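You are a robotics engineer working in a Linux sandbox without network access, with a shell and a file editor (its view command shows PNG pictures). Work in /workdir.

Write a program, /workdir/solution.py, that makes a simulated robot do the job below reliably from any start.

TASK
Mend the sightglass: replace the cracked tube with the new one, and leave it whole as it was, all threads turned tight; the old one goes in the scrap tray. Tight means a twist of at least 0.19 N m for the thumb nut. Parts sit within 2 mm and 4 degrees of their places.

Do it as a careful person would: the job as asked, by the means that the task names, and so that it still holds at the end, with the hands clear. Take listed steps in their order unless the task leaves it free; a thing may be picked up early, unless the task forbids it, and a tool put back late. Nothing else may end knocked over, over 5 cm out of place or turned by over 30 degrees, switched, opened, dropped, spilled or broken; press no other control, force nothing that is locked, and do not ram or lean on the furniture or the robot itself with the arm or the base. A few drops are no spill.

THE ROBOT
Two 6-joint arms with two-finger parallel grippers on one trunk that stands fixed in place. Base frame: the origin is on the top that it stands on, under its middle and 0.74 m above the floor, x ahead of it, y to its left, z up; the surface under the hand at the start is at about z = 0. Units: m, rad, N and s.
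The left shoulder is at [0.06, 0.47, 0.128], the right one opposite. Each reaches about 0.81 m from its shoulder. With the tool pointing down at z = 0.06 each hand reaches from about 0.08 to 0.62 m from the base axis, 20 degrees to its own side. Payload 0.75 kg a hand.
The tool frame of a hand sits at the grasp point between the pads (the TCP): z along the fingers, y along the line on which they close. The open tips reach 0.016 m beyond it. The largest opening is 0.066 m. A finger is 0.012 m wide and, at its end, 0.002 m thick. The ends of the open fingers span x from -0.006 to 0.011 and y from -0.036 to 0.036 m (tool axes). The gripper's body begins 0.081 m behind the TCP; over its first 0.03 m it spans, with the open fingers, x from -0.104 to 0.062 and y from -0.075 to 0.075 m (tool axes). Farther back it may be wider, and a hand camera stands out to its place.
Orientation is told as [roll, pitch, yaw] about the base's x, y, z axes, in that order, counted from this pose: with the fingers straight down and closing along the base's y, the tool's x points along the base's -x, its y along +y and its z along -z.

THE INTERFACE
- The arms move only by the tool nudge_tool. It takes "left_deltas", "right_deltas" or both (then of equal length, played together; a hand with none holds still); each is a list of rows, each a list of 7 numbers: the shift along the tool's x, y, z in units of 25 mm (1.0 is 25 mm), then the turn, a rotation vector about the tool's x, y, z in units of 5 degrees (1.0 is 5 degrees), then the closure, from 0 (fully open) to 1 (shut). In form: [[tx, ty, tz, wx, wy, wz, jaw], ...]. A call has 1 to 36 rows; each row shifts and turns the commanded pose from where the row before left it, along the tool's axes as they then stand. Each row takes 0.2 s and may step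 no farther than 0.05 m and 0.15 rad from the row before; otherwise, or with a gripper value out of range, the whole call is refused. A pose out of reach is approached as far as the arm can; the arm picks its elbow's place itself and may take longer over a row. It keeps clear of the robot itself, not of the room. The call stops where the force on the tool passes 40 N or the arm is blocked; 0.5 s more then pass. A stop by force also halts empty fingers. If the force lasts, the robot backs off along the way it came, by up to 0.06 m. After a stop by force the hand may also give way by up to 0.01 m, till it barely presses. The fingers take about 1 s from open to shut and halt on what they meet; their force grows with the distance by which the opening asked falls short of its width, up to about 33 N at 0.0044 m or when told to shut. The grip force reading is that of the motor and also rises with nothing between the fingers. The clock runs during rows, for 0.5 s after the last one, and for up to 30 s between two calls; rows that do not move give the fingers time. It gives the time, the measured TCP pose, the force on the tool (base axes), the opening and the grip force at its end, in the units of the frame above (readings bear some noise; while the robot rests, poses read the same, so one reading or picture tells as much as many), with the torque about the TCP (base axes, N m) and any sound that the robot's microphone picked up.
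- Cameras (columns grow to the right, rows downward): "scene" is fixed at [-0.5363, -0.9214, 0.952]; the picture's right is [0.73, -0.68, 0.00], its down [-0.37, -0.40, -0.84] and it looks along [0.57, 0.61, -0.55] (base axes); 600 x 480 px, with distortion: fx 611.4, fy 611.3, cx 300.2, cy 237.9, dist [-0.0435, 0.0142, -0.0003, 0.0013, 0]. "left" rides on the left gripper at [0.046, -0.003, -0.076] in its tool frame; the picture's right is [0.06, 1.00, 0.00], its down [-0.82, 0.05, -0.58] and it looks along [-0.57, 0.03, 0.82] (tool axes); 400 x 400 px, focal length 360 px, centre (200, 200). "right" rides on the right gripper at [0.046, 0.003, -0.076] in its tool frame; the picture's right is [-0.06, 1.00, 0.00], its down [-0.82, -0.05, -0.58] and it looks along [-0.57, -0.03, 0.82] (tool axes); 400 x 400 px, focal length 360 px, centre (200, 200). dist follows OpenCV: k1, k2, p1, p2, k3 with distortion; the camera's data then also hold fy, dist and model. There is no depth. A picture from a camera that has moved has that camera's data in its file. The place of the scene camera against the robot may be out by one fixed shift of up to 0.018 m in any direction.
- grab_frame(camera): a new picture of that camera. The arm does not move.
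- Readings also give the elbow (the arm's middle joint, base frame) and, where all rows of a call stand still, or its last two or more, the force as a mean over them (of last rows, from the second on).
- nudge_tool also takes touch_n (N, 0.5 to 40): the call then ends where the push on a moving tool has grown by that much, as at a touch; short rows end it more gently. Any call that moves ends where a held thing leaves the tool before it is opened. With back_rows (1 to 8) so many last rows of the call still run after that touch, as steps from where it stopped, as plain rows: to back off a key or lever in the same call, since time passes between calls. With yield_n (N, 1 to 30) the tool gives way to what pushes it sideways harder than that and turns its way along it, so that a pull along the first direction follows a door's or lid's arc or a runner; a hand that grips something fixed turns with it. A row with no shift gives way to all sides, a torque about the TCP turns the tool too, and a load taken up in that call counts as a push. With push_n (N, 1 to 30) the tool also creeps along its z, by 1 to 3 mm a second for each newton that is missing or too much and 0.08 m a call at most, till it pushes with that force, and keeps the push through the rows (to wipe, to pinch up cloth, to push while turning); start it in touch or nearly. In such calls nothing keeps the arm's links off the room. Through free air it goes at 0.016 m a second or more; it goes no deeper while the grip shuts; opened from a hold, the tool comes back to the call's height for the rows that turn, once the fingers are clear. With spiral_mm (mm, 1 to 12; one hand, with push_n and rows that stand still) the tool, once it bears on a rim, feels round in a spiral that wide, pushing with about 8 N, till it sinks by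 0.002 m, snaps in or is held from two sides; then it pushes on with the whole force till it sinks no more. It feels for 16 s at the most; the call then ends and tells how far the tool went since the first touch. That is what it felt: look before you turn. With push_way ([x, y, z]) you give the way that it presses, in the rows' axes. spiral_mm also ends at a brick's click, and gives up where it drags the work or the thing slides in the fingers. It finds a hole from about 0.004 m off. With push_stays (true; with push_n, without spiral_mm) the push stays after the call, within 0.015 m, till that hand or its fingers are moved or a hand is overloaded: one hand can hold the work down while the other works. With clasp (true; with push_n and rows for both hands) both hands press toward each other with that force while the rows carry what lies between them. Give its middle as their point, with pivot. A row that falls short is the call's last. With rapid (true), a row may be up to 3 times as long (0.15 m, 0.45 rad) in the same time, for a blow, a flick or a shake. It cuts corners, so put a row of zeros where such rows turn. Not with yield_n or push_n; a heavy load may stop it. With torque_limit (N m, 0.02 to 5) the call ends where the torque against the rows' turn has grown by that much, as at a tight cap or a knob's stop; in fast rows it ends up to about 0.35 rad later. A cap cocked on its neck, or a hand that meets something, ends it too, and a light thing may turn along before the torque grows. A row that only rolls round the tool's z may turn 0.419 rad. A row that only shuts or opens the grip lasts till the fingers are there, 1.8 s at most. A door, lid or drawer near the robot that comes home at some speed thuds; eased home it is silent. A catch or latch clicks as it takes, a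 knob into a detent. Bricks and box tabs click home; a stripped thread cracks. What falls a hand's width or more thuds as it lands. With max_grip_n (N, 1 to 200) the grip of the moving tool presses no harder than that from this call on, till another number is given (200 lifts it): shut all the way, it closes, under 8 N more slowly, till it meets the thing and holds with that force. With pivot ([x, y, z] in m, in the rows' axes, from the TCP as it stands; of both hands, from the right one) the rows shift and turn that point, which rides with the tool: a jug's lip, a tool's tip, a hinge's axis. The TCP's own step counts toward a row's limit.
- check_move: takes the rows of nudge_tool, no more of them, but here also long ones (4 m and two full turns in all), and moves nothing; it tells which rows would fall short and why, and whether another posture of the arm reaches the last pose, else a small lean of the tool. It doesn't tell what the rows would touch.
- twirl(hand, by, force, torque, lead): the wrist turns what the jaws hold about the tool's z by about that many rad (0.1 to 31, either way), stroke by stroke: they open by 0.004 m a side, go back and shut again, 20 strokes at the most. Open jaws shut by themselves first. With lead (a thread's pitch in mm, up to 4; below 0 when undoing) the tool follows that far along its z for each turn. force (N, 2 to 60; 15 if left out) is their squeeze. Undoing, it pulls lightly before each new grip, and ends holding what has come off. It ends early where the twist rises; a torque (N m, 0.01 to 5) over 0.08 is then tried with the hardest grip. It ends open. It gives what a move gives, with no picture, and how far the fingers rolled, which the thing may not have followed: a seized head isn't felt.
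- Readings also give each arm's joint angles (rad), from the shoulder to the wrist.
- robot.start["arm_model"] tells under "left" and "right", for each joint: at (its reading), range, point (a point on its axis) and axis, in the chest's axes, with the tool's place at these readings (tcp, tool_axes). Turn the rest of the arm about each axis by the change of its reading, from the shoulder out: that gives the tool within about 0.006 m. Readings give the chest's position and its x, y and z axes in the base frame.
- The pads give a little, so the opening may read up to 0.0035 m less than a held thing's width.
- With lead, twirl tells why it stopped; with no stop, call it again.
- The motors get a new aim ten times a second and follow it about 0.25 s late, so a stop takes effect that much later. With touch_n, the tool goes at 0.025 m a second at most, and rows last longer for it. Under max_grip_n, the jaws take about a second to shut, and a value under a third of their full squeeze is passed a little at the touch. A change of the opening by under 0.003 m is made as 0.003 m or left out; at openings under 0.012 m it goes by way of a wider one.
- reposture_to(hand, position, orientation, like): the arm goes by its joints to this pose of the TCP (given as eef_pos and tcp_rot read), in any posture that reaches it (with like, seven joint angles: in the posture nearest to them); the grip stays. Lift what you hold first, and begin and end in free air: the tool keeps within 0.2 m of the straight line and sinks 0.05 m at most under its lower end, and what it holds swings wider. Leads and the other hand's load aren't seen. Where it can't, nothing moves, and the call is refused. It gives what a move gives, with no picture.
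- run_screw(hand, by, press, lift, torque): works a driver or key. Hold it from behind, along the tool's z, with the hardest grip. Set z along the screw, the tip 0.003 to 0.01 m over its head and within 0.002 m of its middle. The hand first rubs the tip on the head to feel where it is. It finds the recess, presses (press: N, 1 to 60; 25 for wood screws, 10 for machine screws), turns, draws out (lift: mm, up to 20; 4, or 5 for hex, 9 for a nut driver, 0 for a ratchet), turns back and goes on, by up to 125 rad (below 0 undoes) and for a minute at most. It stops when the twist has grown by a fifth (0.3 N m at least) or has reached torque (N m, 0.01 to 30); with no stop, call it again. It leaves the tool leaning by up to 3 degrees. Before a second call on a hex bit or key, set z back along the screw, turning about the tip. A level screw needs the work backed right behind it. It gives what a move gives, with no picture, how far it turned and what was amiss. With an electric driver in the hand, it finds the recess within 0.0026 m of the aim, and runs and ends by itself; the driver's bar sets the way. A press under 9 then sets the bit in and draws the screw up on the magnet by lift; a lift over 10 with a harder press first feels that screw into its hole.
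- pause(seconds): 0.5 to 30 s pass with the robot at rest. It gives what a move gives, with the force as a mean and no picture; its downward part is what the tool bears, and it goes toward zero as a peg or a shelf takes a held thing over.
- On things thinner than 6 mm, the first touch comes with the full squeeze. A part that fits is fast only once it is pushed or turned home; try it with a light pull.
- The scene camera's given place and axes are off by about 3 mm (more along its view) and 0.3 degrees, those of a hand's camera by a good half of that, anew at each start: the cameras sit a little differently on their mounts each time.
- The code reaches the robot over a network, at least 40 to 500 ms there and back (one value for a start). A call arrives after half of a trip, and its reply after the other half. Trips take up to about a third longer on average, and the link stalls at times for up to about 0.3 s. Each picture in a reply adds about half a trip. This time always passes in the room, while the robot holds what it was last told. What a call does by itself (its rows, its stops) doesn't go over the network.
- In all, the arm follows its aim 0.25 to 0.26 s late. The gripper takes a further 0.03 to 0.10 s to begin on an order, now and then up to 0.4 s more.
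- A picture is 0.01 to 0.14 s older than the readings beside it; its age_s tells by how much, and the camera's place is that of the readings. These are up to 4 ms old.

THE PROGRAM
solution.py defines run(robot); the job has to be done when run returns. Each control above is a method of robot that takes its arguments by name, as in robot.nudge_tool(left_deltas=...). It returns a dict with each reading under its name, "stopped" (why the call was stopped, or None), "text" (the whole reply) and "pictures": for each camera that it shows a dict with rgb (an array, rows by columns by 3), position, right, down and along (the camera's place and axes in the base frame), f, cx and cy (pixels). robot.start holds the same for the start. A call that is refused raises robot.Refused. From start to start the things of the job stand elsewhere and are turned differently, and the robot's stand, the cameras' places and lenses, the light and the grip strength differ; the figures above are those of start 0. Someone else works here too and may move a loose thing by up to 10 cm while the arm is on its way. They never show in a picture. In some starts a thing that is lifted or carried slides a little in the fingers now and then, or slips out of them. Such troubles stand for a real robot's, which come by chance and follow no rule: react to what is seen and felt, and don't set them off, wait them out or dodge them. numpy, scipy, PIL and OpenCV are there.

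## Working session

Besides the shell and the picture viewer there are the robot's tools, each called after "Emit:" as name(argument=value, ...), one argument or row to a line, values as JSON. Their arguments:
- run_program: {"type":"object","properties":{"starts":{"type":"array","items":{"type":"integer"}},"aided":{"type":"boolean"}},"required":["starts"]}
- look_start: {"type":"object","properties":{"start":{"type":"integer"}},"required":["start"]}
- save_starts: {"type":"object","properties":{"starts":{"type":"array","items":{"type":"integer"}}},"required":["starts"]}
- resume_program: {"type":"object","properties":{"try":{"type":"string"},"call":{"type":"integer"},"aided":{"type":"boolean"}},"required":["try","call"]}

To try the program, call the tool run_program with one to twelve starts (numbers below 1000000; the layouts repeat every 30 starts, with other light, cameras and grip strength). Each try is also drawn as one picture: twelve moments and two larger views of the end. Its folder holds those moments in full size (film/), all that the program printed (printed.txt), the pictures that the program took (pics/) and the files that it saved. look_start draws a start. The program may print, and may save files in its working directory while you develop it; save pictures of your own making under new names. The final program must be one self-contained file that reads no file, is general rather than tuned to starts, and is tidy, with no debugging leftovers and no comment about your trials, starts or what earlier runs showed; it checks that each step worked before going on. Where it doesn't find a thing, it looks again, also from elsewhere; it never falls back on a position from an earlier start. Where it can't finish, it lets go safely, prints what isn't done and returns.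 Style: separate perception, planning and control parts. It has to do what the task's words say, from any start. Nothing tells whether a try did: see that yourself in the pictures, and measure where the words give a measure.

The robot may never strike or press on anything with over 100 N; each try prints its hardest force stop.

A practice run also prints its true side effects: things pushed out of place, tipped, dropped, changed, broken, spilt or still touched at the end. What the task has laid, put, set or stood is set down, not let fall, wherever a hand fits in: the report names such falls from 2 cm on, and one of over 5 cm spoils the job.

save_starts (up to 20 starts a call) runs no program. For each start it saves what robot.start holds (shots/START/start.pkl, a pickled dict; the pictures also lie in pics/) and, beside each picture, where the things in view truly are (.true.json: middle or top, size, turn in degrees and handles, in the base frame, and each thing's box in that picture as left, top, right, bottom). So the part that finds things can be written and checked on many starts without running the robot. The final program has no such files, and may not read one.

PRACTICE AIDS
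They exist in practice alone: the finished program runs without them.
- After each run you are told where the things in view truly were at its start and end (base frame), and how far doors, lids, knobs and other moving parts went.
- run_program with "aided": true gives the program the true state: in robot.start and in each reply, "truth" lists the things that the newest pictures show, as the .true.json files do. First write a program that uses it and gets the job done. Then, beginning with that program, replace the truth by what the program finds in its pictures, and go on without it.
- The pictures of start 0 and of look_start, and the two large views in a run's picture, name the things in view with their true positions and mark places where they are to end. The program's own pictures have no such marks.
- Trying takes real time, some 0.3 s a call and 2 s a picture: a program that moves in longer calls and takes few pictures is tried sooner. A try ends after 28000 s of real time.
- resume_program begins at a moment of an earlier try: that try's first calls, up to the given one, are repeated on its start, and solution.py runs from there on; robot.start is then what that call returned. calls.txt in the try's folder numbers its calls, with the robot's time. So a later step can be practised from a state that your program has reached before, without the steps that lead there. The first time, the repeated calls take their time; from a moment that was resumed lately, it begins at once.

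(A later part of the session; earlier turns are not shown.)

```bash
cd /workdir && cat src/20_parts.py src/35_finding.py
```

```text
# --------------------------------------------------------------------------------------
# The parts. Each has its origin in the middle of its foot.
# --------------------------------------------------------------------------------------

THIRDS = np.arange(3) * 120 * DEG
ROD_PLACES = [0.044 * direction(angle) for angle in THIRDS]
NUT_SEAT, THREAD_START, ROD_TOP, PITCH = 0.146, 0.152, 0.160, 0.001
TRAY_FLOOR = 0.004


def polygon(corners, contrast=0):
    return Shape(lines=[(corners[k - 1], corners[k], contrast) for k in range(len(corners))])


def box(half_x, half_y, top):
    corners = [(x * half_x, y * half_y, top) for x, y in ((1, 1), (-1, 1), (-1, -1), (1, -1))]
    block = np.r_[np.eye(3), -np.eye(3)[:2]], np.array([half_x, half_y, top, half_x, half_y])
    return polygon(corners) + Shape(blocks=[block])


def nut_shape():
    knob, stem, foot, neck, top = 0.0125, 0.0075, 0.009, 0.0225, 0.036
    return Shape([(0, 0, 0, 0.012, neck, top), (0, 0, 0, stem, 0, neck), (0, 0, 0, foot, 0, 0.003)],
                 [(0, 0, 0.012, top, 1), (0, 0, knob, neck, 1), (0, 0, foot, 0.002, 0)],
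                 [(0, 0, knob, 0.024, 0.035, 1), (0, 0, stem, 0.004, neck, 0)])


def flange_shape():
    bore, lip, rim = 0.0173, 0.0252, 0.0539
    return Shape([(0, 0, bore, rim, 0.005, 0.011), (0, 0, bore, 0.0193, 0.011, 0.030),
                  (0, 0, bore, lip, 0.030, 0.0337)],
                 [(0, 0, rim, 0.011, 0), (0, 0, rim, 0.005, 0), (0, 0, lip, 0.0337, 0),
                  (0, 0, bore, 0.0337, 1)]
                 + [(x, y, 0.0034, 0.011, 0) for x, y, _ in ROD_PLACES])


def stand_shape():
    rim, rod, shelf = 0.0539, 0.0029, 0.0594
    rods = Shape([(x, y, 0, rod, shelf, ROD_TOP) for x, y, _ in ROD_PLACES],
                 [(x, y, rod, ROD_TOP - 0.0003, 0) for x, y, _ in ROD_PLACES],
                 [(x, y, rod, shelf, ROD_TOP, 0) for x, y, _ in ROD_PLACES])
    return rods + box(0.0601, 0.0697, 0.006) + Shape(
        [(0, 0, 0, rim, 0.0535, shelf), (0, 0, 0, 0.02, 0, 0.0535)], [(0, 0, rim, shelf, 0)])


def seal_shape():
    hole, skirt, outer, lid, top = 0.0179, 0.0225, 0.025, 0.008, 0.011
    return Shape([(0, 0, skirt, outer, 0, top), (0, 0, hole, outer, lid, top)],
                 [(0, 0, outer, top, 0), (0, 0, outer, 0, 0), (0, 0, hole, top, 0),
                  (0, 0, hole, lid, 0)])


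def tube_shape(clear):
    inner, outer, top = 0.0183, 0.0219, 0.0755
    rings = [(0, 0, outer, z, BLUE_LINE) for z in (0.0147, 0.038, 0.0623)]
    return Shape([(0, 0, inner, outer, 0, top)],
                 [(0, 0, outer, top, 0), (0, 0, outer, 0, 0)] + (rings if clear else []),
                 [(0, 0, outer, 0, top, 0)], opaque=not clear)


def leaflet_shape():
    half, front, ridge, top = 0.21, -0.096, 0.055, 0.265
    face = np.array([0, -top, ridge - front]) / np.hypot(top, ridge - front)
    normals = np.array([face, (1, 0, 0), (-1, 0, 0), (0, 1, 0), (0, 0, 1)])
    corners = [(-half, front, 0.004), (half, front, 0.004), (half, ridge, top), (-half, ridge, top)]
    offsets = np.array([face @ corners[0], half, half, -front, top])
    return polygon(corners) + Shape(blocks=[(normals, offsets)])


NUT, FLANGE, STAND = nut_shape(), flange_shape(), stand_shape()
NEW_TUBE, OLD_TUBE = tube_shape(True), tube_shape(False)
UPPER_SEAL, LOWER_SEAL = seal_shape(), Shape([(0, 0, 0.0225, 0.025, 0, 0.011)])
TRAY, LEAFLET = box(0.0746, 0.0597, 0.036), leaflet_shape()
MAST = Shape([(0, 0, 0, 0.047, 0, 0.05), (0, 0, 0, 0.033, 0, 0.11)]
             + [(0.023 - z / 3, 0, 0, 0.025, z, z + 0.05) for z in np.arange(0.11, 0.5, 0.05)])
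BELL = Shape([(0, 0, 0, 0.032, 0, 0.032)])
ARM_BASE = Shape([(0, 0, 0, 0.10, 0, 0.02), (0, 0, 0, 0.062, 0, 0.18)])

# How a part lies that has toppled: its top toward x, and the place to grip it over the origin.
ON_ITS_SIDE = {shape: pose((0, 0, z), rot((0, angle * DEG, 0))) @ pose((0, 0, -grip))
               for shape, z, angle, grip in ((NUT, 0.0135, 81, 0.029), (NEW_TUBE, 0.022, 90, 0.038),
                                             (OLD_TUBE, 0.022, 90, 0.038))}

# The outline of one finger as its camera sees it, in tool axes, from its gripping face.
FINGER = np.array([[17.3, 23.8, -30.0], [8.2, 3.1, 16.5], [8.2, 0.0, 16.5],
                   [-1.5, 0.0, 16.5], [-21.7, 5.7, -40.0]]) * MM
FINGER_TIP = 0.0165
PADS = np.array([0, 0, FINGER_TIP / 2])
JAW_TRAVEL = 0.066


def finger_outlines(opening):
    return [FINGER * (1, side, 1) + (0, side * opening / 2, 0) for side in (-1, 1)]


def fingers_shape(opening):
    return Shape(lines=[(outline[k], outline[k + 1], 0)
                        for outline in finger_outlines(opening) for k in (0, 2, 3)])


def hand_hull(opening):
    """Points on the fingers and under the gripper's body, in tool axes."""
    tip = np.linspace((8, 3, 16), (-2, 3, 16), 5)
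    root = np.linspace((25, 45, -81), (-36, 45, -81), 5)
    finger = np.linspace(tip, root, 12).reshape(-1, 3) * MM + (0, opening / 2, 0)
    return np.concatenate([finger, finger * (1, -1, 1),
                           grid((-0.021, 0, -0.081), (0.083, 0.075), 0.015),
                           grid((-0.025, 0, -0.115), (0.105, 0.075), 0.03)])


def swept_hull(opening):
    """Points on the hand, where it is and where it comes from."""
    return np.r_[hand_hull(opening), hand_hull(opening) - (0, 0, 0.09)]


class Part(Body):
    """A thing that the hands handle, with the way it is gripped.

    The TCP stands height above its foot and offset from its axis, in tool axes. The jaws
    come down with the given opening and read width when they hold it.
    """

    GRIPS = {NUT: (0.039, (0, 0, 0), 0.036, 0.0245),
             FLANGE: (0.036, (0, 0, 0), 0.066, 0.0483),
             NEW_TUBE: (0.075, (0, 0, 0), 0.058, 0.0427),
             OLD_TUBE: (0.075, (0, 0, 0), 0.056, 0.0427),
             UPPER_SEAL: (0.023, (-0.0033, 0.0215, 0), 0.022, 0.007)}

    def __init__(self, name, shape, T):
        super().__init__(shape, T)
        self.name = name
        self.height, self.offset, self.opening, self.width = self.GRIPS[shape]
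        self.hold = None

    @property
    def toppled(self):
        return tilt(self.T) > 45 * DEG

    def settle_at(self, T):
        """Take on the pose T, or one that looks the same and is turned less from the last."""
        if tilt(T) < 45 * DEG:
            alike = [T @ upright(0, 0, 0, turn) for turn in THIRDS]
        else:
            side = ON_ITS_SIDE[self.shape]
            turns = [0] if self.shape is NUT else [0, np.pi]
            alike = [T @ inverse(side) @ upright(0, 0, 0, turn) @ side for turn in turns]
        self.T = min(alike, key=lambda T: np.linalg.norm(gap(self.T, T)[3:]))

    def same_turn(self, T):
        """The heading of the hand for holding the part at T just as it last held it."""
        return heading(T @ inverse(self.hold))

    def grip_pose(self, yaw, T=None, lean=0.0):
        """The tool's pose for gripping the part where it is, or where it would be at T."""
        middle = apply(self.T if T is None else T, (0, 0, self.height))
        leaning = pose(PADS, rot((0, lean, 0))) @ pose(-PADS)
        return pointing_down(middle, yaw) @ leaning @ pose(self.offset)

    def side_grips(self, T):
        """The tool's poses for gripping the part on its side at T: two leaning, two straight."""
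        side = ON_ITS_SIDE[self.shape]
        middle = apply(T, (0, 0, -side[0, 3] / side[0, 2]))
        return [pointing_down(middle, heading(T) + turn) @ pose(axes=rot((0, lean * DEG, 0)))
                @ pose(-PADS) for turn, lean in ((0, 35), (np.pi, -55), (0, 0), (np.pi, 0))]

    def held_pose(self, yaw, T):
        """The tool's pose, turned to yaw, that holds the part upright at T."""
        tool = inverse(self.hold)
        return upright(*T[:3, 3], yaw - heading(tool)) @ tool


class Glass:
    """The sight glass and the parts that sit in it."""

    SEATS = {OLD_TUBE: 0.061, NEW_TUBE: 0.061, UPPER_SEAL: 0.129, FLANGE: 0.136}

    def __init__(self, stand, tube=OLD_TUBE):
        self.stand = Body(STAND, stand)
        self.lower_seal = Body(LOWER_SEAL, raised(stand, 0.058))
        self.tube = Part("cracked tube", tube, raised(stand, self.SEATS[tube]))
        self.upper_seal = Part("upper seal", UPPER_SEAL, raised(stand, self.SEATS[UPPER_SEAL]))
        self.flange = Part("top flange", FLANGE, raised(stand, self.SEATS[FLANGE]))
        self.nuts = [Part("thumb nut", NUT, stand @ pose(place + (0, 0, NUT_SEAT)))
                     for place in ROD_PLACES]
        self.rod_yaws = heading(stand) + THIRDS
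        self.seated = [self.tube, self.upper_seal, self.flange, *self.nuts]

    def seat(self, part):
        """Where a part belongs; for a nut, where it meets the thread of its rod."""
        if part.shape is NUT:
            return self.stand.T @ pose(ROD_PLACES[self.nuts.index(part)] + (0, 0, THREAD_START))
        if part.shape is UPPER_SEAL:
            return pose(apply(self.tube.T, (0, 0, self.SEATS[UPPER_SEAL] - self.SEATS[NEW_TUBE])))
        return raised(self.stand.T, self.SEATS[part.shape])

    def home(self, part):
        """Where a part is to end."""
        return at_height(self.seat(part), NUT_SEAT) if part.shape is NUT else self.seat(part)

    def bodies(self):
        return [self.stand, self.lower_seal, *self.seated]

    def remove(self, part):
        self.seated.remove(part)

    def add(self, part):
        self.seated.append(part)


# --------------------------------------------------------------------------------------
# Perception: searching pictures for things
# --------------------------------------------------------------------------------------

TABLE_CELLS = (61, 101)
TABLE = grid((0.15, 0.1, 0), (0.3, 0.5), 0.01)
SURE = 0.5
AMBER, RED, BLUE = (18, 48), (-20, 15), (200, 240)


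def outline_scores(view, edges, bodies, places):
    """How well the edges agree with the bodies, when these are shifted to each place."""
    scores = np.zeros(len(places))
    tile = 0.3 * np.linalg.norm(places - view.T[:3, 3], axis=1).min()
    tiles = np.floor((places[:, :2] - places[:, :2].min(0)) / tile) @ (1, 1000)
    for key in np.unique(tiles):
        members = np.flatnonzero(tiles == key)
        middle = places[members].mean(0)
        if view.local(middle)[2] < 0.03:
            continue
        moved = [Body(body.shape, pose(middle) @ body.T) for body in bodies]
        outlines = [Outline(view, body, moved, spacing=7.0, clipped=False) for body in moved]
        points = np.concatenate([apply(o.body.T, o.own) for o in outlines])
        layers = np.concatenate([edges.layers(o.normals, o.contrast) for o in outlines])
        rows, columns = view.index(points + (places[members] - middle)[:, None])
        scores[members] = (edges.maps[layers, rows, columns] * view.clear[rows, columns]).mean(1)
    return scores


def search(views, build, places, turns=(np.eye(3),), count=3, blur=1.5, apart=0.015):
    """The best few poses, from places and turns, for the bodies that build makes of a pose."""
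    if not len(places):
        return []
    maps = [EdgeMap(view, blur) for view in views]
    scores = np.array([sum(outline_scores(view, edges, build(pose(axes=turn)), places)
                           for view, edges in zip(views, maps)) for turn in turns])
    best, found = scores.max(0), []
    for _ in range(count):
        k = best.argmax()
        found.append((best[k], pose(places[k], turns[scores[:, k].argmax()])))
        best[np.linalg.norm(places - places[k], axis=1) < apart] = -np.inf
    return found


def surest(bodies, least=SURE):
    """The body that the pictures support best, or None if none is supported well enough."""
    return max((body for body in bodies if body.support > least),
               key=lambda body: body.support, default=None)


def yaws(first, last, step):
    return [rot((0, 0, yaw * DEG)) for yaw in np.arange(first, last, step)]


def coloured_places(view, hues, z, count=3, width=0.0):
    """Where the largest patches of a strong colour, and of some width, lie at height z."""
    hsv = cv2.cvtColor(cv2.GaussianBlur(view.rgb, (0, 0), 0.8), cv2.COLOR_RGB2HSV).astype(float)
    mask = ((2 * hsv[..., 0] - hues[0]) % 360 < hues[1] - hues[0]) & (hsv[..., 1] > 110)
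    labels, _ = ndimage.label(ndimage.binary_closing(mask & (hsv[..., 2] > 35), iterations=2))
    sizes, places = np.bincount(labels.ravel(), minlength=2)[1:], []
    for k in np.argsort(-sizes)[:10]:
        if sizes[k] >= 8:
            place = view.on_plane(np.array(ndimage.center_of_mass(labels == k + 1))[::-1], z)
            across = np.sqrt(sizes[k]) * view.local(place)[2] / view.focal[0]
            if np.hypot(*place[:2]) < 0.8 and across > width:
                places.append(place * (1, 1, 0))
    return places[:count]


def bare_table(views, things, centre):
    """For each place of TABLE, how far round it some view shows nothing but plain table."""
    bare = np.zeros(len(TABLE), bool)
    for view in views:
        seen, at = in_sight(view, TABLE + (0, 0, MM), things), view.index(TABLE)
        sample = seen & (np.linalg.norm(TABLE - centre, axis=1) < 0.3)
        if sample.sum() > 50:
            colour = cv2.GaussianBlur(view.tone, (0, 0), 1.0)[at]
            ratio = colour / np.median(colour[sample], axis=0)
            edge = np.sqrt((view.gx ** 2 + view.gy ** 2).mean(2))[at]
            plain = (abs(ratio.mean(1) - 1) < 0.15) & (np.ptp(ratio, axis=1) < 0.05) & (edge < 3)
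            bare |= seen & plain
    bare = ndimage.median_filter(bare.reshape(TABLE_CELLS[::-1]), 3)
    return 0.01 * ndimage.distance_transform_edt(np.pad(bare, 1))[1:-1, 1:-1].ravel()


def in_sight(view, points, screens):
    seen = view.shows(points)
    for screen in screens:
        back = inverse(screen.T)
        seen &= ~screen.shape.hides(apply(back, points), apply(back, view.T[:3, 3]))
    return seen


def find_on_table(views, shape, places, screens, toppled=False):
    """Bodies of this shape that may stand, or lie toppled, at one of the places."""
    def build(T):
        return [Body(shape, T @ rest)]

    rest, turns = (ON_ITS_SIDE[shape], yaws(0, 360, 10)) if toppled else (np.eye(4), [np.eye(3)])
    middles = places + apply(rest, shape.hull()).mean(0)
    places = places[np.any([in_sight(view, middles, screens) for view in views], axis=0)]
    found = []
    for _, T in search(views, build, places, turns, blur=1.2, apart=0.02):
        body = build(T)[0]
        body.spread = spread((3 * MM, 3 * MM, MM), (0.2 * DEG, 0.2 * DEG, 5 * DEG * toppled))
        fit(views, [body], 5.0 if toppled else 3.0, screens=screens)
        if shape is FLANGE:
            turns = [body.T[:3, :3] @ turn for turn in yaws(-60, 60, 2)]
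            body.T = search(views, build, body.T[None, :3, 3], turns, count=1, blur=1.0)[0][1]
            body.spread[5] = 3 * DEG
            fit(views, [body], 2.0, screens=screens)
        whole = min(len(Outline(view, body, clipped=False).own) for view in views)
        if body.points > 0.55 * whole:
            found.append(body)
    return found


def find_on_glass(view, part, glass):
    """A body where the part has fallen onto the glass, perhaps askew; or None."""
    level = grid(at_height(glass.stand.T, glass.seat(part)[2, 3])[:3, 3], 0.05, 2 * MM)
    places = np.concatenate([level + (0, 0, z * MM) for z in range(-6, 19, 6)])
    for twin in glass.seated:
        if twin.shape is part.shape:
            places = places[np.linalg.norm(places[:, :2] - twin.T[:2, 3], axis=1) > 0.022]
    found = []
    for _, T in search([view], lambda T: [Body(part.shape, T)], places, [glass.stand.T[:3, :3]]):
        found.append(Body(part.shape, T, spread(3 * MM, (8 * DEG, 8 * DEG, 3 * DEG))))
        fit([view], found[-1:], 8.0, screens=glass.bodies())
    return surest(found)


def glass_guesses(view):
    """Poses at which a view may show the sight glass, told by its amber tube."""
    places = [grid(place, 0.05, 0.004) for place in coloured_places(view, AMBER, 0.1)]
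    places = np.concatenate([np.zeros((0, 3)), *places])
    return [T for _, T in search([view], lambda T: Glass(T).bodies(), places, yaws(0, 360, 5), 2)]


def find_large(views, shape, places, turns, screens, blur):
    """The surest body of this shape at one of the places and turns, or None."""
    found = []
    for _, T in search(views, lambda T: [Body(shape, T)], places, turns, 5, blur, apart=0.04):
        body = Body(shape, T, spread((0.01, 0.01, MM), (0, 0, 3 * DEG)))
        fit(views, [body], 8.0, screens=screens)
        found.append(Body(shape, upright(*body.T[:2, 3], 0, heading(body.T))))
        found[-1].support = body.support * min(1, body.points / 40)
    return surest(found, 0.45)


def find_leaflet(views, screens):
    places = grid((0.45, 0.2, 0), (0.2, 0.4), 0.008)
    return find_large(views, LEAFLET, places, yaws(-150, -29, 3), screens, 3.0)


def find_tray(views, screens):
    places = [grid(place, 0.08, 0.004) for view in views
              for place in coloured_places(view, RED, 0.02, 1)]
    places = np.concatenate([np.zeros((0, 3)), *places])
    for screen in screens:
        if not isinstance(screen, Part):
            places = places[screen.shape.distance(apply(inverse(screen.T), places)) > 0.045]
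    return find_large(views, TRAY, places, yaws(0, 180, 4), screens, 2.0)


def holds_amber(view, tray):
    """Whether the amber of the cracked tube shows within the tray."""
    return any(np.all(np.abs(apply(inverse(tray.T), place)[:2]) < (0.06, 0.045))
               for place in coloured_places(view, AMBER, 0.035, width=0.025))


def find_bell(views, screens):
    """The blue bell, which is no part of the job but is about the size of a seal; or None."""
    for view in views:
        for place in coloured_places(view, BLUE, 0.018, width=0.035):
            if in_sight(view, place[None] + (0, 0, 0.018), screens):
                return Body(BELL, pose(place))
    return None


def find_hold(view, part):
    """How a part sits in the fingers, between which it may have slid."""
    def build(T):
        return [Body(part.shape, T @ pose(-PADS) @ part.hold)]

    places = grid(0, (0.006, 0.012), MM)[:, [0, 2, 1]] + PADS + (0, 0, 0.004)
    turns = [rot((0, angle * DEG, 0)) for angle in range(-4, 5, 2)]
    guesses = [build(T)[0] for _, T in search([view], build, places, turns, blur=2.0, apart=0.003)]
    unmoved = Body(part.shape, part.hold)
    for body in (unmoved, *guesses):
        slack = 1 if body is unmoved else 3
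        body.spread = spread((slack * MM, MM, 0.8 * slack * MM),
                             (0.4 * DEG, 0.4 * slack * DEG, 3 * DEG * (part.shape is FLANGE)))
        fit([view], [body], 5.0)
    best = max(guesses, key=lambda body: body.support)
    return best.T if best.support > unmoved.support + 0.04 else unmoved.T


def seal_clings(view, tube):
    """Whether a dark ring stands out on both sides of the tube's foot."""
    eye = apply(inverse(tube.T), view.T[:3, 3])
    front = np.arctan2(eye[1], eye[0])
    for side in (-1, 1):
        arc = np.array([direction(front + side * a * DEG) for a in range(62, 80, 2)])
        ring = min(view.shade(apply(tube.T, r * arc + (0, 0, z)))
                   for r in (0.0235, 0.025) for z in (0.007, 0.001, -0.005))
        if ring > 0.55 * view.shade(apply(tube.T, 0.033 * arc)):
            return False
    return True
```

```bash
cd /workdir && cat src/70_job.py
```

```text
# --------------------------------------------------------------------------------------
# The job
# --------------------------------------------------------------------------------------

class Job:
    """The left hand takes the glass apart and rebuilds it; the right one scraps the old tube."""

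    # Looks at the glass: turn of the hand, its height, and how far back it stands.
    NEAR_LOOKS = [(0.6, 0.29, 0.05), (1.4, 0.25, 0.035), (0.6, 0.22, 0.02), (-0.3, 0.27, 0.045),
                  (-1.2, 0.24, 0.03), (0.0, 0.215, 0.015), (1.0, 0.27, 0.06), (-0.7, 0.25, 0.05)]
    FAR_LOOKS = [(0.0, 0.28, 0.14), (0.5, 0.24, 0.12), (-0.5, 0.24, 0.12), (0.0, 0.2, 0.11),
                 (0.9, 0.24, 0.11), (0.25, 0.26, 0.19), (-0.25, 0.22, 0.18), (-0.9, 0.24, 0.11)]

    def __init__(self, robot):
        self.robot = robot
        hands = Hand(robot, "left"), Hand(robot, "right")
        self.bench = Bench(hands)
        self.left, self.right = (Worker(hand, self.bench) for hand in hands)
        self.glass = self.old_tube = self.new_tube = self.tray = None
        self.spots = {}

    def steps(self):
        return [self.find_glass, self.survey_bench, self.take_nuts_off, self.take_flange_off,
                self.take_seal_off, self.take_tube_out, self.put_tube_in, self.put_seal_on,
                self.put_flange_on, self.put_nuts_on, self.tighten_nuts, self.scrap_tube]

    # ---- finding things

    def scene(self):
        """A view from the fixed camera, brought into line with the glass once that is known."""
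        view = View(self.robot.grab_frame(camera="scene")["pictures"]["scene"],
                    spread=spread(0.012, 0.3 * DEG))
        if self.glass:
            expected, bodies = view.T, self.glass.bodies()
            align_roughly(view, bodies, view, 25)
            fit([view], bodies, 2.0, {view: expected})
        view.spread = None
        return view

    def overviews(self, bearings=(-125, -70, -15), radius=0.13):
        """Views of the table from high above the left arm's base."""
        hand = self.left.hand
        for bearing in np.array(bearings) * DEG:
            place = hand.chain.points[0] * (1, 1, 0) + radius * direction(bearing) + (0, 0, 0.31)
            self.left.travel(pointing_down(place, bearing))
            yield hand.view()

    def first_views(self):
        yield self.scene()
        self.left.withdraw()
        yield self.scene()
        yield from self.overviews((-70, -100, -45), 0.22)

    def find_glass(self):
        for worker in (self.left, self.right):
            worker.hand.find_mount(self.robot.start["pictures"][worker.hand.side])
        if self.right.hand.T[1, 3] > -0.35:
            self.right.withdraw()
        calibration = self.left.hand.calibration
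        for view in self.first_views():
            for guess in glass_guesses(view):
                if self.left.calibrate(guess, OLD_TUBE, self.NEAR_LOOKS, 6):
                    calibration.anchor = calibration.stand()
                    self.glass = Glass(calibration.anchor)
                    self.old_tube = self.glass.tube
                    self.bench.things += self.glass.bodies()
                    return
                calibration.restart(guess)
        raise Unfinished("the sight glass is not to be found")

    def survey_bench(self):
        bench, left = self.bench, self.left
        scenes, views = [self.scene()], list(self.overviews())
        scenes.append(self.scene())
        for find in (find_leaflet, find_tray):
            found = find([scenes[-1], *views], bench.things)
            found = found or find([self.scene(), *self.overviews((-40, -90), 0.2)], bench.things)
            bench.things += [found] if found else []
        bell = find_bell([*views, *scenes], bench.things)
        bench.things += [bell] if bell else []
        self.tray = next((thing for thing in bench.things if thing.shape is TRAY), None)
        middle = np.array([0.15, 0.25, 0])
        self.new_tube = tube = Part("new tube", NEW_TUBE, pose(middle))
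        places = bench.free_places(tube, middle, (0.3, 0.35), 0.003)
        tube.T = (surest(find_on_table(views, NEW_TUBE, places, bench.things), 0.4) or tube).T
        left.seek(tube)
        bench.things.append(tube)
        bench.bare_within = bare_table(scenes + views, bench.things, self.glass.stand.T[:3, 3])
        self.plan_parking()

    # ---- moving parts

    def free_spot(self, hand, part):
        """A place on the table for a part; the right hand has to reach the old tube there."""
        stand = self.glass.stand
        if part is self.old_tube:
            taker, near = self.right.hand, (self.tray or stand).T[:3, 3]
        else:
            taker, near = hand, hand.chain.points[0] + 0.25 * direction(hand.bearing(stand.T))
        return parking_spot(self.bench, hand, taker, part, near)

    def plan_parking(self):
        """Choose places for the parts that come off, the most demanding first."""
        glass, things = self.glass, self.bench.things
        for part in (glass.tube, glass.flange, glass.upper_seal, *glass.nuts):
            self.spots[part] = self.free_spot(self.left.hand, part)
            things.append(Body(part.shape, self.spots[part]))
        del things[-len(self.spots):]

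    def fetch(self, worker, part):
        glass = self.glass
        if part not in glass.seated:
            worker.take_from_table(part)
        elif part.shape is NUT and np.linalg.norm(gap(part.T, glass.home(part))[:3]) < 3 * MM:
            worker.unscrew(glass, part)
        elif part.shape is FLANGE:
            worker.take_from_glass(glass, part, glass.rod_yaws, 0.021)
        elif part.shape in (UPPER_SEAL, NUT):
            worker.take_from_glass(glass, part, ANY_YAW, 0.01)
        else:
            worker.take_tube_out(glass, part)

    def transfer(self, worker, part, put, slant=10 * DEG):
        """Fetch a part and put it somewhere; begin again if it slips away or is held aslant."""
        for _ in range(6):
            try:
                self.fetch(worker, part)
                if tilt(part.hold) < slant:
                    return put()
                self.put_on_table(worker)
            except Dropped:
                worker.back_off(part)
                if worker is self.right and self.sees_tube_in_tray():
                    return
                if worker is self.right or not worker.sees_on_glass(self.glass, part):
                    worker.seek(part)
        raise Unfinished(f"the {part.name} keeps slipping from the fingers")

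    def put_on_table(self, worker):
        """Stand what a hand holds on its planned place, or else on any that is free."""
        bench, part = self.bench, worker.hand.load
        spot = self.spots.pop(part, None)
        for _ in range(5):
            if spot is None or bench.clearance(apply(spot, part.shape.hull()), part) < 0.012:
                spot = self.free_spot(worker.hand, part)
            with suppress(Unreachable):
                if worker.set_down(worker.hover(spot)[0]):
                    return
            bench.rule_out(spot)
            spot = None
        raise Unfinished(f"the {part.name} cannot be put down")

    def park(self, part):
        """Take a part out of the glass and stand it on the table."""
        self.transfer(self.left, part, lambda: self.put_on_table(self.left))

    def fit_in(self, part, yaws=ANY_YAW):
        """Put a part where it belongs in the glass; if it does not sit there, take it out again."""
        glass, left = self.glass, self.left

        def put():
            if part.shape is NUT:
                return left.screw_on(glass)
            left.insert(glass, yaws)
            left.release()

        for _ in range(3):
            self.transfer(left, part, put)
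            glass.add(part)
            if part.shape is UPPER_SEAL and part.T[2, 3] > glass.home(part)[2, 3] + 2.5 * MM:
                left.press_seal_home(glass)
            if left.sees_seated(glass, part):
                return
        raise Unfinished(f"the {part.name} does not sit right")

    # ---- the steps

    def take_nuts_off(self):
        for nut in self.glass.nuts:
            self.park(nut)

    def take_flange_off(self):
        self.park(self.glass.flange)

    def take_seal_off(self):
        self.park(self.glass.upper_seal)

    def take_tube_out(self):
        self.park(self.old_tube)

    def put_tube_in(self):
        self.glass.tube = self.new_tube
        self.fit_in(self.new_tube, self.glass.rod_yaws)

    def put_seal_on(self):
        self.fit_in(self.glass.upper_seal)

    def put_flange_on(self):
        self.fit_in(self.glass.flange, self.glass.rod_yaws)

    def put_nuts_on(self):
        for nut in self.glass.nuts:
            self.fit_in(nut)

    def tighten_nuts(self):
        glass, left = self.glass, self.left
        for _ in range(10):
            if all([left.tighten(glass, nut, 120 * DEG) for nut in glass.nuts]):
                left.withdraw()
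                return
        raise Unfinished("the thumb nuts do not come tight")

    def sees_tube_in_tray(self):
        """Find the tray anew with the right hand's camera; True if the cracked tube is in it."""
        bench = self.bench
        centre = self.tray.T[:3, 3] if self.tray else self.old_tube.T[:3, 3] - (0, 0.15, 0)
        bench.things = bench.without(self.tray)
        for view, _ in self.right.roam(centre, 0.26, 0.15):
            self.tray = find_tray([view], bench.things)
            if self.tray:
                bench.things.append(self.tray)
                return holds_amber(view, self.tray)
        raise Unfinished("the scrap tray is not to be found")

    def put_in_tray(self):
        """Stand the held tube in the tray, or beside it if the tray is no longer where it was."""
        right, tube = self.right, self.old_tube
        goal, view = right.hover(raised(self.tray.T, TRAY_FLOOR), [self.tray])
        tray = Body(TRAY, self.tray.T, spread((4 * MM, 4 * MM, MM), (0, 0, 2 * DEG)))
        view.mask(tube)
        fit([view], [tray], 8.0)
        if tray.support > 0.4 and right.set_down(goal):
            return
        self.put_on_table(right)

    def scrap_tube(self):
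        glass, right, tube = self.glass, self.right, self.old_tube
        if not right.calibrate(glass.stand.T, NEW_TUBE, self.FAR_LOOKS, 4):
            raise Unfinished("the right hand does not find the sight glass")
        right.hand.calibration.anchor = glass.stand.T
        for _ in range(4):
            if self.sees_tube_in_tray():
                right.withdraw()
                return
            self.transfer(right, tube, self.put_in_tray, 32 * DEG)
        raise Unfinished("the cracked tube is not in the scrap tray")

    # ---- giving up

    def let_go(self):
        """Stand what the hands still hold on the table, and take the hands away."""
        for worker in (self.left, self.right):
            hand = worker.hand
            with suppress(Unfinished, Dropped, self.robot.Refused):
                if hand.load:
                    self.put_on_table(worker)
                elif hand.jaw == 1:
                    hand.grip(JAW_TRAVEL / 2)
                worker.withdraw()


def run(robot):
    job = Job(robot)
    steps = job.steps()
    try:
        while steps:
            steps[0]()
            steps.pop(0)
        print("The sight glass is mended and the cracked tube is in the scrap tray.")
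    except (Unfinished, robot.Refused) as reason:
        print(f"Stopped: {reason}.")
        print("Not done:", ", ".join(step.__name__.replace("_", " ") for step in steps))
        job.let_go()
```

```bash
cd /workdir && cat src/60_skills.py
```

```text
# --------------------------------------------------------------------------------------
# Control: what a hand can do with the parts
# --------------------------------------------------------------------------------------

class Worker:
    """A hand at the bench."""

    STROKE = 2.85
    NUT_GRIP = 0.043
    TIGHT = 0.36
    NUDGES = np.array([(0, 0), (0, 0), (1, 0), (-1, 0), (0, 1), (0, -1),
                       (1, 1), (-1, -1), (1, -1), (-1, 1)])

    # How deep a part sinks into its seat, how far above that the hand stops to look,
    # the force that presses the part home, and how near home it then has to be.
    SEATINGS = {OLD_TUBE: (0.012, 0.030, 10, 0.0025), NEW_TUBE: (0.008, 0.040, 10, 0.0025),
                UPPER_SEAL: (0.008, 0.025, 5, 0.0055), FLANGE: (0.019, 0.012, 5, 0.0025),
                NUT: (0.008, 0.012, 9, 0.004)}

    def __init__(self, hand, bench):
        self.hand, self.bench = hand, bench

    # ---- getting about

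    def travel(self, goal):
        hand = self.hand
        for _ in range(3):
            paths = (hand.path(way) for way in routes(self.bench, hand, goal))
            path = next((path for path in paths if path and not hand.objections(path)), None)
            if path is None:
                break
            if hand.follow(path, rest=2):
                return
        raise Unreachable(f"the {hand.side} hand finds no way")

    def withdraw(self):
        self.travel(pointing_down(self.hand.chain.points[0] * (1, 1, 0) + (0.17, 0, 0.33), 0))

    def best_of(self, part, poses, ignored=(), rise=CARRYING_HEIGHT, T=None):
        """The best of these poses for a hand round a part; the flange keeps its heading."""
        T = part.T if T is None else T
        liked = part.same_turn(T) if part.shape is FLANGE and part.hold is not None else None
        return best_pose(self.bench, self.hand, poses, swept_hull(part.opening), [part, *ignored],
                         rise, liked, T)

    def grip_at_seat(self, glass, part, yaws, seat):
        poses = [part.grip_pose(yaw, seat) for yaw in yaws]
        return self.best_of(part, poses, [glass.tube, glass.upper_seal, glass.flange], 0.06, seat)

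    # ---- looking

    def calibrate(self, stand, tube, looks, enough):
        """Look at the glass from several sides, to learn where the hand truly is."""
        hand = self.hand
        calibration = hand.calibration
        calibration.restart(stand)
        for turn, z, back in looks:
            stand, first = calibration.stand(), not calibration.sightings
            yaw = hand.bearing(stand) + turn
            try:
                self.travel(pointing_down(stand[:3, 3] + (0, 0, z) - back * direction(yaw), yaw))
            except Unreachable:
                continue
            view = hand.view(spread=spread(0.015, 4 * DEG) if first else spread(0.004, 1.5 * DEG))
            bodies, expected = Glass(stand, tube).bodies(), view.T
            if first:
                scales, rolls = np.linspace(0.88, 1.12, 7), np.linspace(-0.12, 0.12, 7)
                align_roughly(view, bodies, view, 90, scales, rolls)
            else:
                align_roughly(view, bodies, view, 20)
            fit([view], bodies, 5.0, {view: expected})
            if support(bodies) > SURE:
                calibration.add(hand.q, view)
            if len(calibration.sightings) == enough:
                break
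        return len(calibration.sightings) > enough / 2

    def sight(self, glass, loose=(), picture=None):
        """Fit the glass to a picture; gives the shift from the bench's frame to the hand's.

        The parts named as loose may sit a little off their seats, and are moved to fit.
        """
        view = self.hand.view(picture, spread(0.7 * MM, 0.15 * DEG))
        expected, bodies = view.T, glass.bodies()
        for part in loose:
            part.spread = spread((1.5 * MM, 1.5 * MM, 1.0 * MM), (0.5 * DEG, 0.5 * DEG, 0))
        fit([view], bodies, 5.0, screens=[self.hand.load] if self.hand.load else [])
        for part in loose:
            part.spread = None
        return expected @ inverse(view.T)

    def sees_seated(self, glass, part):
        """Whether a picture shows the part where it belongs."""
        part.T = home = glass.home(part)
        self.sight(glass, [part])
        miss, part.T = gap(home, part.T), home
        return part.support > 0.4 and np.linalg.norm(miss[:3]) < 3 * MM

    def see_hold(self):
        """Find how the load sits in the fingers; gives the picture."""
        hand, part = self.hand, self.hand.load
        picture = hand.picture()
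        view = View(picture, hand.calibration.mount)
        view.mask_fingers(np.eye(4), hand.opening)
        part.hold = find_hold(view, part)
        return picture

    def locate(self, part, view, centre, reach):
        """Look in a view for a part that is on the table within reach of centre."""
        places = self.bench.free_places(part, centre, reach, 2 * MM)
        others = self.bench.without(part)
        found = find_on_table([view], part.shape, places, others)
        if part.shape in ON_ITS_SIDE and not surest(found, 0.6):
            found += find_on_table([view], part.shape, places, others, toppled=True)
        best = surest(found)
        if best:
            part.settle_at(best.T)
        return bool(best)

    def look_at(self, place, height):
        """A view of a place on the table, or None if the hand cannot get one."""
        self.hand.jaw = 0.0
        try:
            self.travel(vantage(self.bench, self.hand, place, height))
        except Unreachable:
            return None
        return self.hand.view()

    def roam(self, centre, height=0.22, step=0.12):
        """Views of the table with the places that they show, ever farther from centre."""
        places = grid(centre * (1, 1, 0), 4 * step, step)
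        for place in sorted(places, key=lambda place: np.linalg.norm(place - centre)):
            if 0.1 < self.hand.radius(pose(place)) < 0.6 and abs(place[0] - 0.12) < 0.32:
                view = self.look_at(place, height)
                if view:
                    yield view, place

    def seek(self, part):
        for view, place in self.roam(part.T[:3, 3]):
            if self.locate(part, view, place, 0.14):
                return
        raise Unfinished(f"the {part.name} is not to be found")

    def back_off(self, part):
        """Open and lift the hand that has lost a part, which has then fallen from about there."""
        hand = self.hand
        lost = hand.T @ part.hold
        part.T = upright(*lost[:2, 3], 0, heading(lost))
        hand.grip(part.opening)
        with suppress(Unreachable):
            hand.move(raised(hand.T, 0.02), step=0.007)

    def sees_on_glass(self, glass, part):
        """Whether a lost part has fallen onto the glass."""
        hand, stand, lost = self.hand, glass.stand.T, part.T
        part.T, hand.jaw, yaw = raised(glass.seat(part), 0.02), 0.0, hand.bearing(stand)
        self.travel(pointing_down(stand[:3, 3] + (0, 0, 0.25) - 0.045 * direction(yaw), yaw))
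        found = find_on_glass(hand.view(), part, glass)
        part.T = found.T if found else lost
        if found:
            glass.add(part)
        return bool(found)

    # ---- taking and putting

    def grasp(self, part, grip):
        """Come down on a part and shut the jaws; False if they do not hold it."""
        hand = self.hand
        hand.grip(part.opening)
        if not hand.descend(grip) or abs(hand.grip(0) - part.width) > 3 * MM:
            hand.grip(part.opening)
            hand.move(raised(hand.T, 0.05), step=0.01)
            return False
        part.hold = inverse(hand.T) @ part.T
        part.hold[1, 3] -= apply(part.hold, (0, 0, part.height - FINGER_TIP))[1] + part.offset[1]
        hand.load = part
        return True

    def take_from_table(self, part):
        hand = self.hand
        for _ in range(8):
            grip = self.best_of(part, table_grips(part))
            hand.jaw = 0.0
            self.travel(grip @ pose((0, 0, -max(0.07, CARRYING_HEIGHT + FINGER_TIP - grip[2, 3]))))
            before = part.T
            if not self.locate(part, hand.view(), before[:3, 3], 0.11):
                self.seek(part)
                continue
            step = gap(before, part.T) * (1, 1, 1, 1, 1, part.shape is FLANGE or part.toppled)
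            if np.linalg.norm(step[:3]) > 0.01 or np.linalg.norm(step[3:]) > 20 * DEG:
                continue
            if self.grasp(part, displaced(before, step * (1, 1, 1, 0, 0, 1)) @ inverse(before) @ grip):
                hand.move(raised(hand.T, 0.015), step=0.005)
                return
        raise Unfinished(f"the {part.name} could not be taken")

    def draw_out(self, height):
        """Lift the load straight up, as long as it comes easily."""
        hand, start = self.hand, self.hand.T
        for z in np.arange(3, height / MM + 3, 3.5) * MM:
            hand.move(raised(start, z), rest=2)
            if hand.push() < -20:
                hand.pressing = True
                hand.relax()
                return False
        return True

    def grip_in_glass(self, glass, part, yaws):
        hand = self.hand
        for _ in range(3):
            grip = self.grip_at_seat(glass, part, yaws, part.T)
            hand.jaw = 0.0
            self.travel(raised(grip, 0.06))
            shift = self.sight(glass, [part])
            part.T = shift @ part.T
            if self.grasp(part, part.grip_pose(heading(grip))):
                glass.remove(part)
                return
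        raise Unfinished(f"the {part.name} could not be gripped")

    def take_from_glass(self, glass, part, yaws, depth):
        """Lift a part off the glass, where it is held by depth of overlap."""
        for _ in range(3):
            self.grip_in_glass(glass, part, yaws)
            if self.draw_out(depth):
                return
            self.hand.press(raised(self.hand.T, -depth), 5)
            self.release()
            glass.add(part)
        raise Unfinished(f"the {part.name} does not come off")

    def rock_out(self):
        """Tip the held tube over the edge of its foot, so that its seal lets go, and lift it."""
        hand = self.hand
        hand.press(raised(hand.T, -6 * MM), 7)
        start, edge = hand.T, pose((-0.022, 0, hand.load.height))
        for angle in (3, 6, 9):
            tipped = start @ edge @ pose(axes=rot((0, angle * DEG, 0))) @ inverse(edge)
            hand.move(raised(tipped, -2 * MM), rest=2)
            hand.pressing = True
            hand.press(raised(tipped, -6 * MM), 10)
        hand.relax()
        self.draw_out(0.014)
        hand.through([raised(start, 0.026), raised(start, 0.045)], step=0.005, rest=2)

    def take_tube_out(self, glass, tube):
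        """Lift a tube out of the glass and leave the lower seal behind."""
        yaws = glass.rod_yaws[:1]
        for _ in range(8):
            self.grip_in_glass(glass, tube, yaws)
            self.rock_out()
            if not seal_clings(self.hand.view(self.see_hold()), tube):
                return
            self.insert(glass, yaws)
            self.release()
            tube.T = glass.seat(tube)
            glass.add(tube)
        raise Unfinished(f"the lower seal clings to the {tube.name}")

    def release(self):
        hand, part = self.hand, self.hand.load
        hand.relax()
        part.T, hand.load = hand.T @ part.hold, None
        hand.grip(part.opening)
        hand.move(raised(hand.T, 0.035), step=0.007)

    def hover(self, spot, ignored=()):
        """Bring the load over a spot; gives the tool's pose for standing it there, and a view."""
        part = self.hand.load
        goal = self.best_of(part, placings(self.bench, self.hand, spot), ignored, T=spot)
        rest = goal @ part.hold
        self.travel(raised(goal, 0.055))
        view = self.hand.view(self.see_hold())
        return rest @ inverse(part.hold), view

    def set_down(self, goal):
        """Lower the load till it stands, and let go; False if it does not come to stand at goal."""
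        hand, part = self.hand, self.hand.load
        for height in (0.032, 0.005):
            rests = not hand.descend(raised(goal, height), 2 * MM)
            if rests:
                break
        if not (rests or hand.press(raised(goal, -0.012), 4)) or hand.T[2, 3] > goal[2, 3] + 0.016:
            hand.move(raised(goal, 0.055), step=0.007)
            return False
        self.release()
        rest = goal @ part.hold
        part.T = displaced(rest, gap(rest, part.T) * (1, 1, 0, 0, 0, 1))
        return True

    def insert(self, glass, yaws):
        """Put the load into its seat in the glass; gives the tool's pose for that."""
        hand, part = self.hand, self.hand.load
        depth, above, force, within = self.SEATINGS[part.shape]
        loose = [glass.tube] if part.shape is UPPER_SEAL else []
        grip = self.grip_at_seat(glass, part, yaws, glass.seat(part))
        self.travel(raised(grip, depth + above))
        for nudge in self.NUDGES:
            seat = self.sight(glass, loose, self.see_hold()) @ glass.seat(part)
            seat[:2, 3] += nudge * 1.3 * MM
            yaw = heading(grip)
            if part.shape is FLANGE:
                yaw += wrapped(part.same_turn(seat) - yaw, THIRDS[1])
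            goal = part.held_pose(yaw, seat)
            if hand.descend(raised(goal, depth + 3 * MM)):
                hand.press(raised(goal, -3 * MM), force)
            if hand.T[2, 3] < goal[2, 3] + within:
                return goal
            hand.move(raised(goal, depth + 0.012), step=0.004, rest=2)
        raise Unfinished(f"the {part.name} does not go into its seat")

    def press_seal_home(self, glass):
        """Push the upper seal down on the tube with both fingertips."""
        hand, seal = self.hand, glass.upper_seal
        yaw = heading(self.grip_at_seat(glass, glass.tube, glass.rod_yaws, glass.tube.T))
        goal = pointing_down(apply(glass.home(seal), (0, 0, 0.011 + FINGER_TIP)), yaw)
        hand.grip(0.04)
        self.travel(raised(goal, 0.025))
        goal = self.sight(glass, [seal]) @ goal
        if hand.descend(raised(goal, 0.008), within=MM):
            hand.press(raised(goal, -2 * MM), 6)
        hand.move(raised(goal, 0.03), step=0.007)

    # ---- threads

    def centre_on(self, nut):
        """Bring the tool over a nut; never too low, where the fingers would meet the flange."""
        hand = self.hand
        for _ in range(4):
            goal = pointing_down(nut.T[:3, 3] + (0, 0, self.NUT_GRIP), heading(hand.T))
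            miss = gap(goal, hand.T)[:3] / MM
            if np.hypot(*miss[:2]) < 1.3 and -1.3 < miss[2] < 2.2 and tilt(hand.T) < DEG:
                return
            hand.move(goal, rest=2)
            hand.relax()
        if hand.T[2, 3] < goal[2, 3] - 1.3 * MM:
            hand.move(raised(goal, 3 * MM), rest=2)
            hand.relax()

    def stroke(self, nut, start, by, **options):
        """Let go of a nut, roll back to start, grip it and turn it; gives the turns made."""
        hand = self.hand
        hand.jaw = 1 - nut.opening / JAW_TRAVEL
        if hand.T[2, 3] < nut.T[2, 3] + self.NUT_GRIP - 1.3 * MM:
            self.centre_on(nut)
        hand.roll(start)
        self.centre_on(nut)
        hand.jaw, before = 1.0, hand.q[5]
        hand.roll(np.clip(before + by, -self.STROKE, self.STROKE), **options)
        turns = (hand.q[5] - before) / TURN if abs(hand.opening - nut.width) < 3 * MM else 0.0
        nut.T = at_height(nut.T, min(nut.T[2, 3] + turns * PITCH, THREAD_START))
        return turns

    def reach_nut(self, glass, nut, roll):
        """Bring the open fingers round a nut on its rod."""
        hand = self.hand
        nut.T, yaw = glass.home(nut), hand.bearing(nut.T) + roll
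        hand.jaw = 1 - nut.opening / JAW_TRAVEL
        self.travel(pointing_down(nut.T[:3, 3] + (0, 0, self.NUT_GRIP + 0.03), yaw))
        nut.T = upright(*apply(self.sight(glass), nut.T[:3, 3]))
        hand.descend(pointing_down(nut.T[:3, 3] + (0, 0, self.NUT_GRIP), yaw), within=MM)
        hand.relax()

    def unscrew(self, glass, nut):
        hand, turns = self.hand, 0.0
        self.reach_nut(glass, nut, 0.0)
        for _ in range(12):
            turns += self.stroke(nut, -self.STROKE, TURN)
            if turns > 6.2:
                nut.hold = inverse(hand.T) @ nut.T
                if self.draw_out(ROD_TOP - THREAD_START + 3 * MM):
                    hand.load = nut
                    glass.remove(nut)
                    return
        raise Unfinished("a thumb nut does not come off")

    def screw_on(self, glass):
        """Set the held nut on its rod and spin it down to just above the flange."""
        hand, nut, turns = self.hand, self.hand.load, 5.6
        nut.T = self.insert(glass, ANY_YAW) @ nut.hold
        hand.load = None
        hand.relax()
        while turns > 0.03:
            turns += self.stroke(nut, self.STROKE, -turns * TURN, torque_limit=0.25)
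            if hand.reply["stopped"] or abs(hand.opening - nut.width) > 3 * MM:
                break
        self.leave_nut(nut)

    def feels_tight(self):
        """Turn a gripped nut on in small steps, as long as it resists; True once it is tight."""
        hand, felt = self.hand, []
        for _ in range(14):
            hand.send([[0, 0, 0, 0, 0, 0.025 / (5 * DEG), 1.0]] + hand.still(1))
            felt.append(hand.reading("ft_torque")[2])
            if len(felt) > 2 and not 0.13 < np.mean(felt[-2:]) < self.TIGHT:
                break
        return np.mean(felt[-2:]) >= self.TIGHT

    def tighten(self, glass, nut, angle):
        """Give a nut at most this much more of a turn; True if it was tight already."""
        hand = self.hand
        self.reach_nut(glass, nut, angle / 2)
        hand.grip(0)
        start = hand.q[5]
        tight = self.feels_tight()
        if not tight and not hand.roll(start - angle, 0.1, torque_limit=0.2):
            tight = self.feels_tight()
        turned = start - hand.q[5]
        self.leave_nut(nut)
        return tight and turned < 15 * DEG

    def leave_nut(self, nut):
        hand = self.hand
        hand.send([[0, 0, 0, 0, 0, -0.03 / (5 * DEG), 1.0]])
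        hand.grip(nut.opening)
        hand.move(raised(hand.T, 0.03), step=0.007)
```

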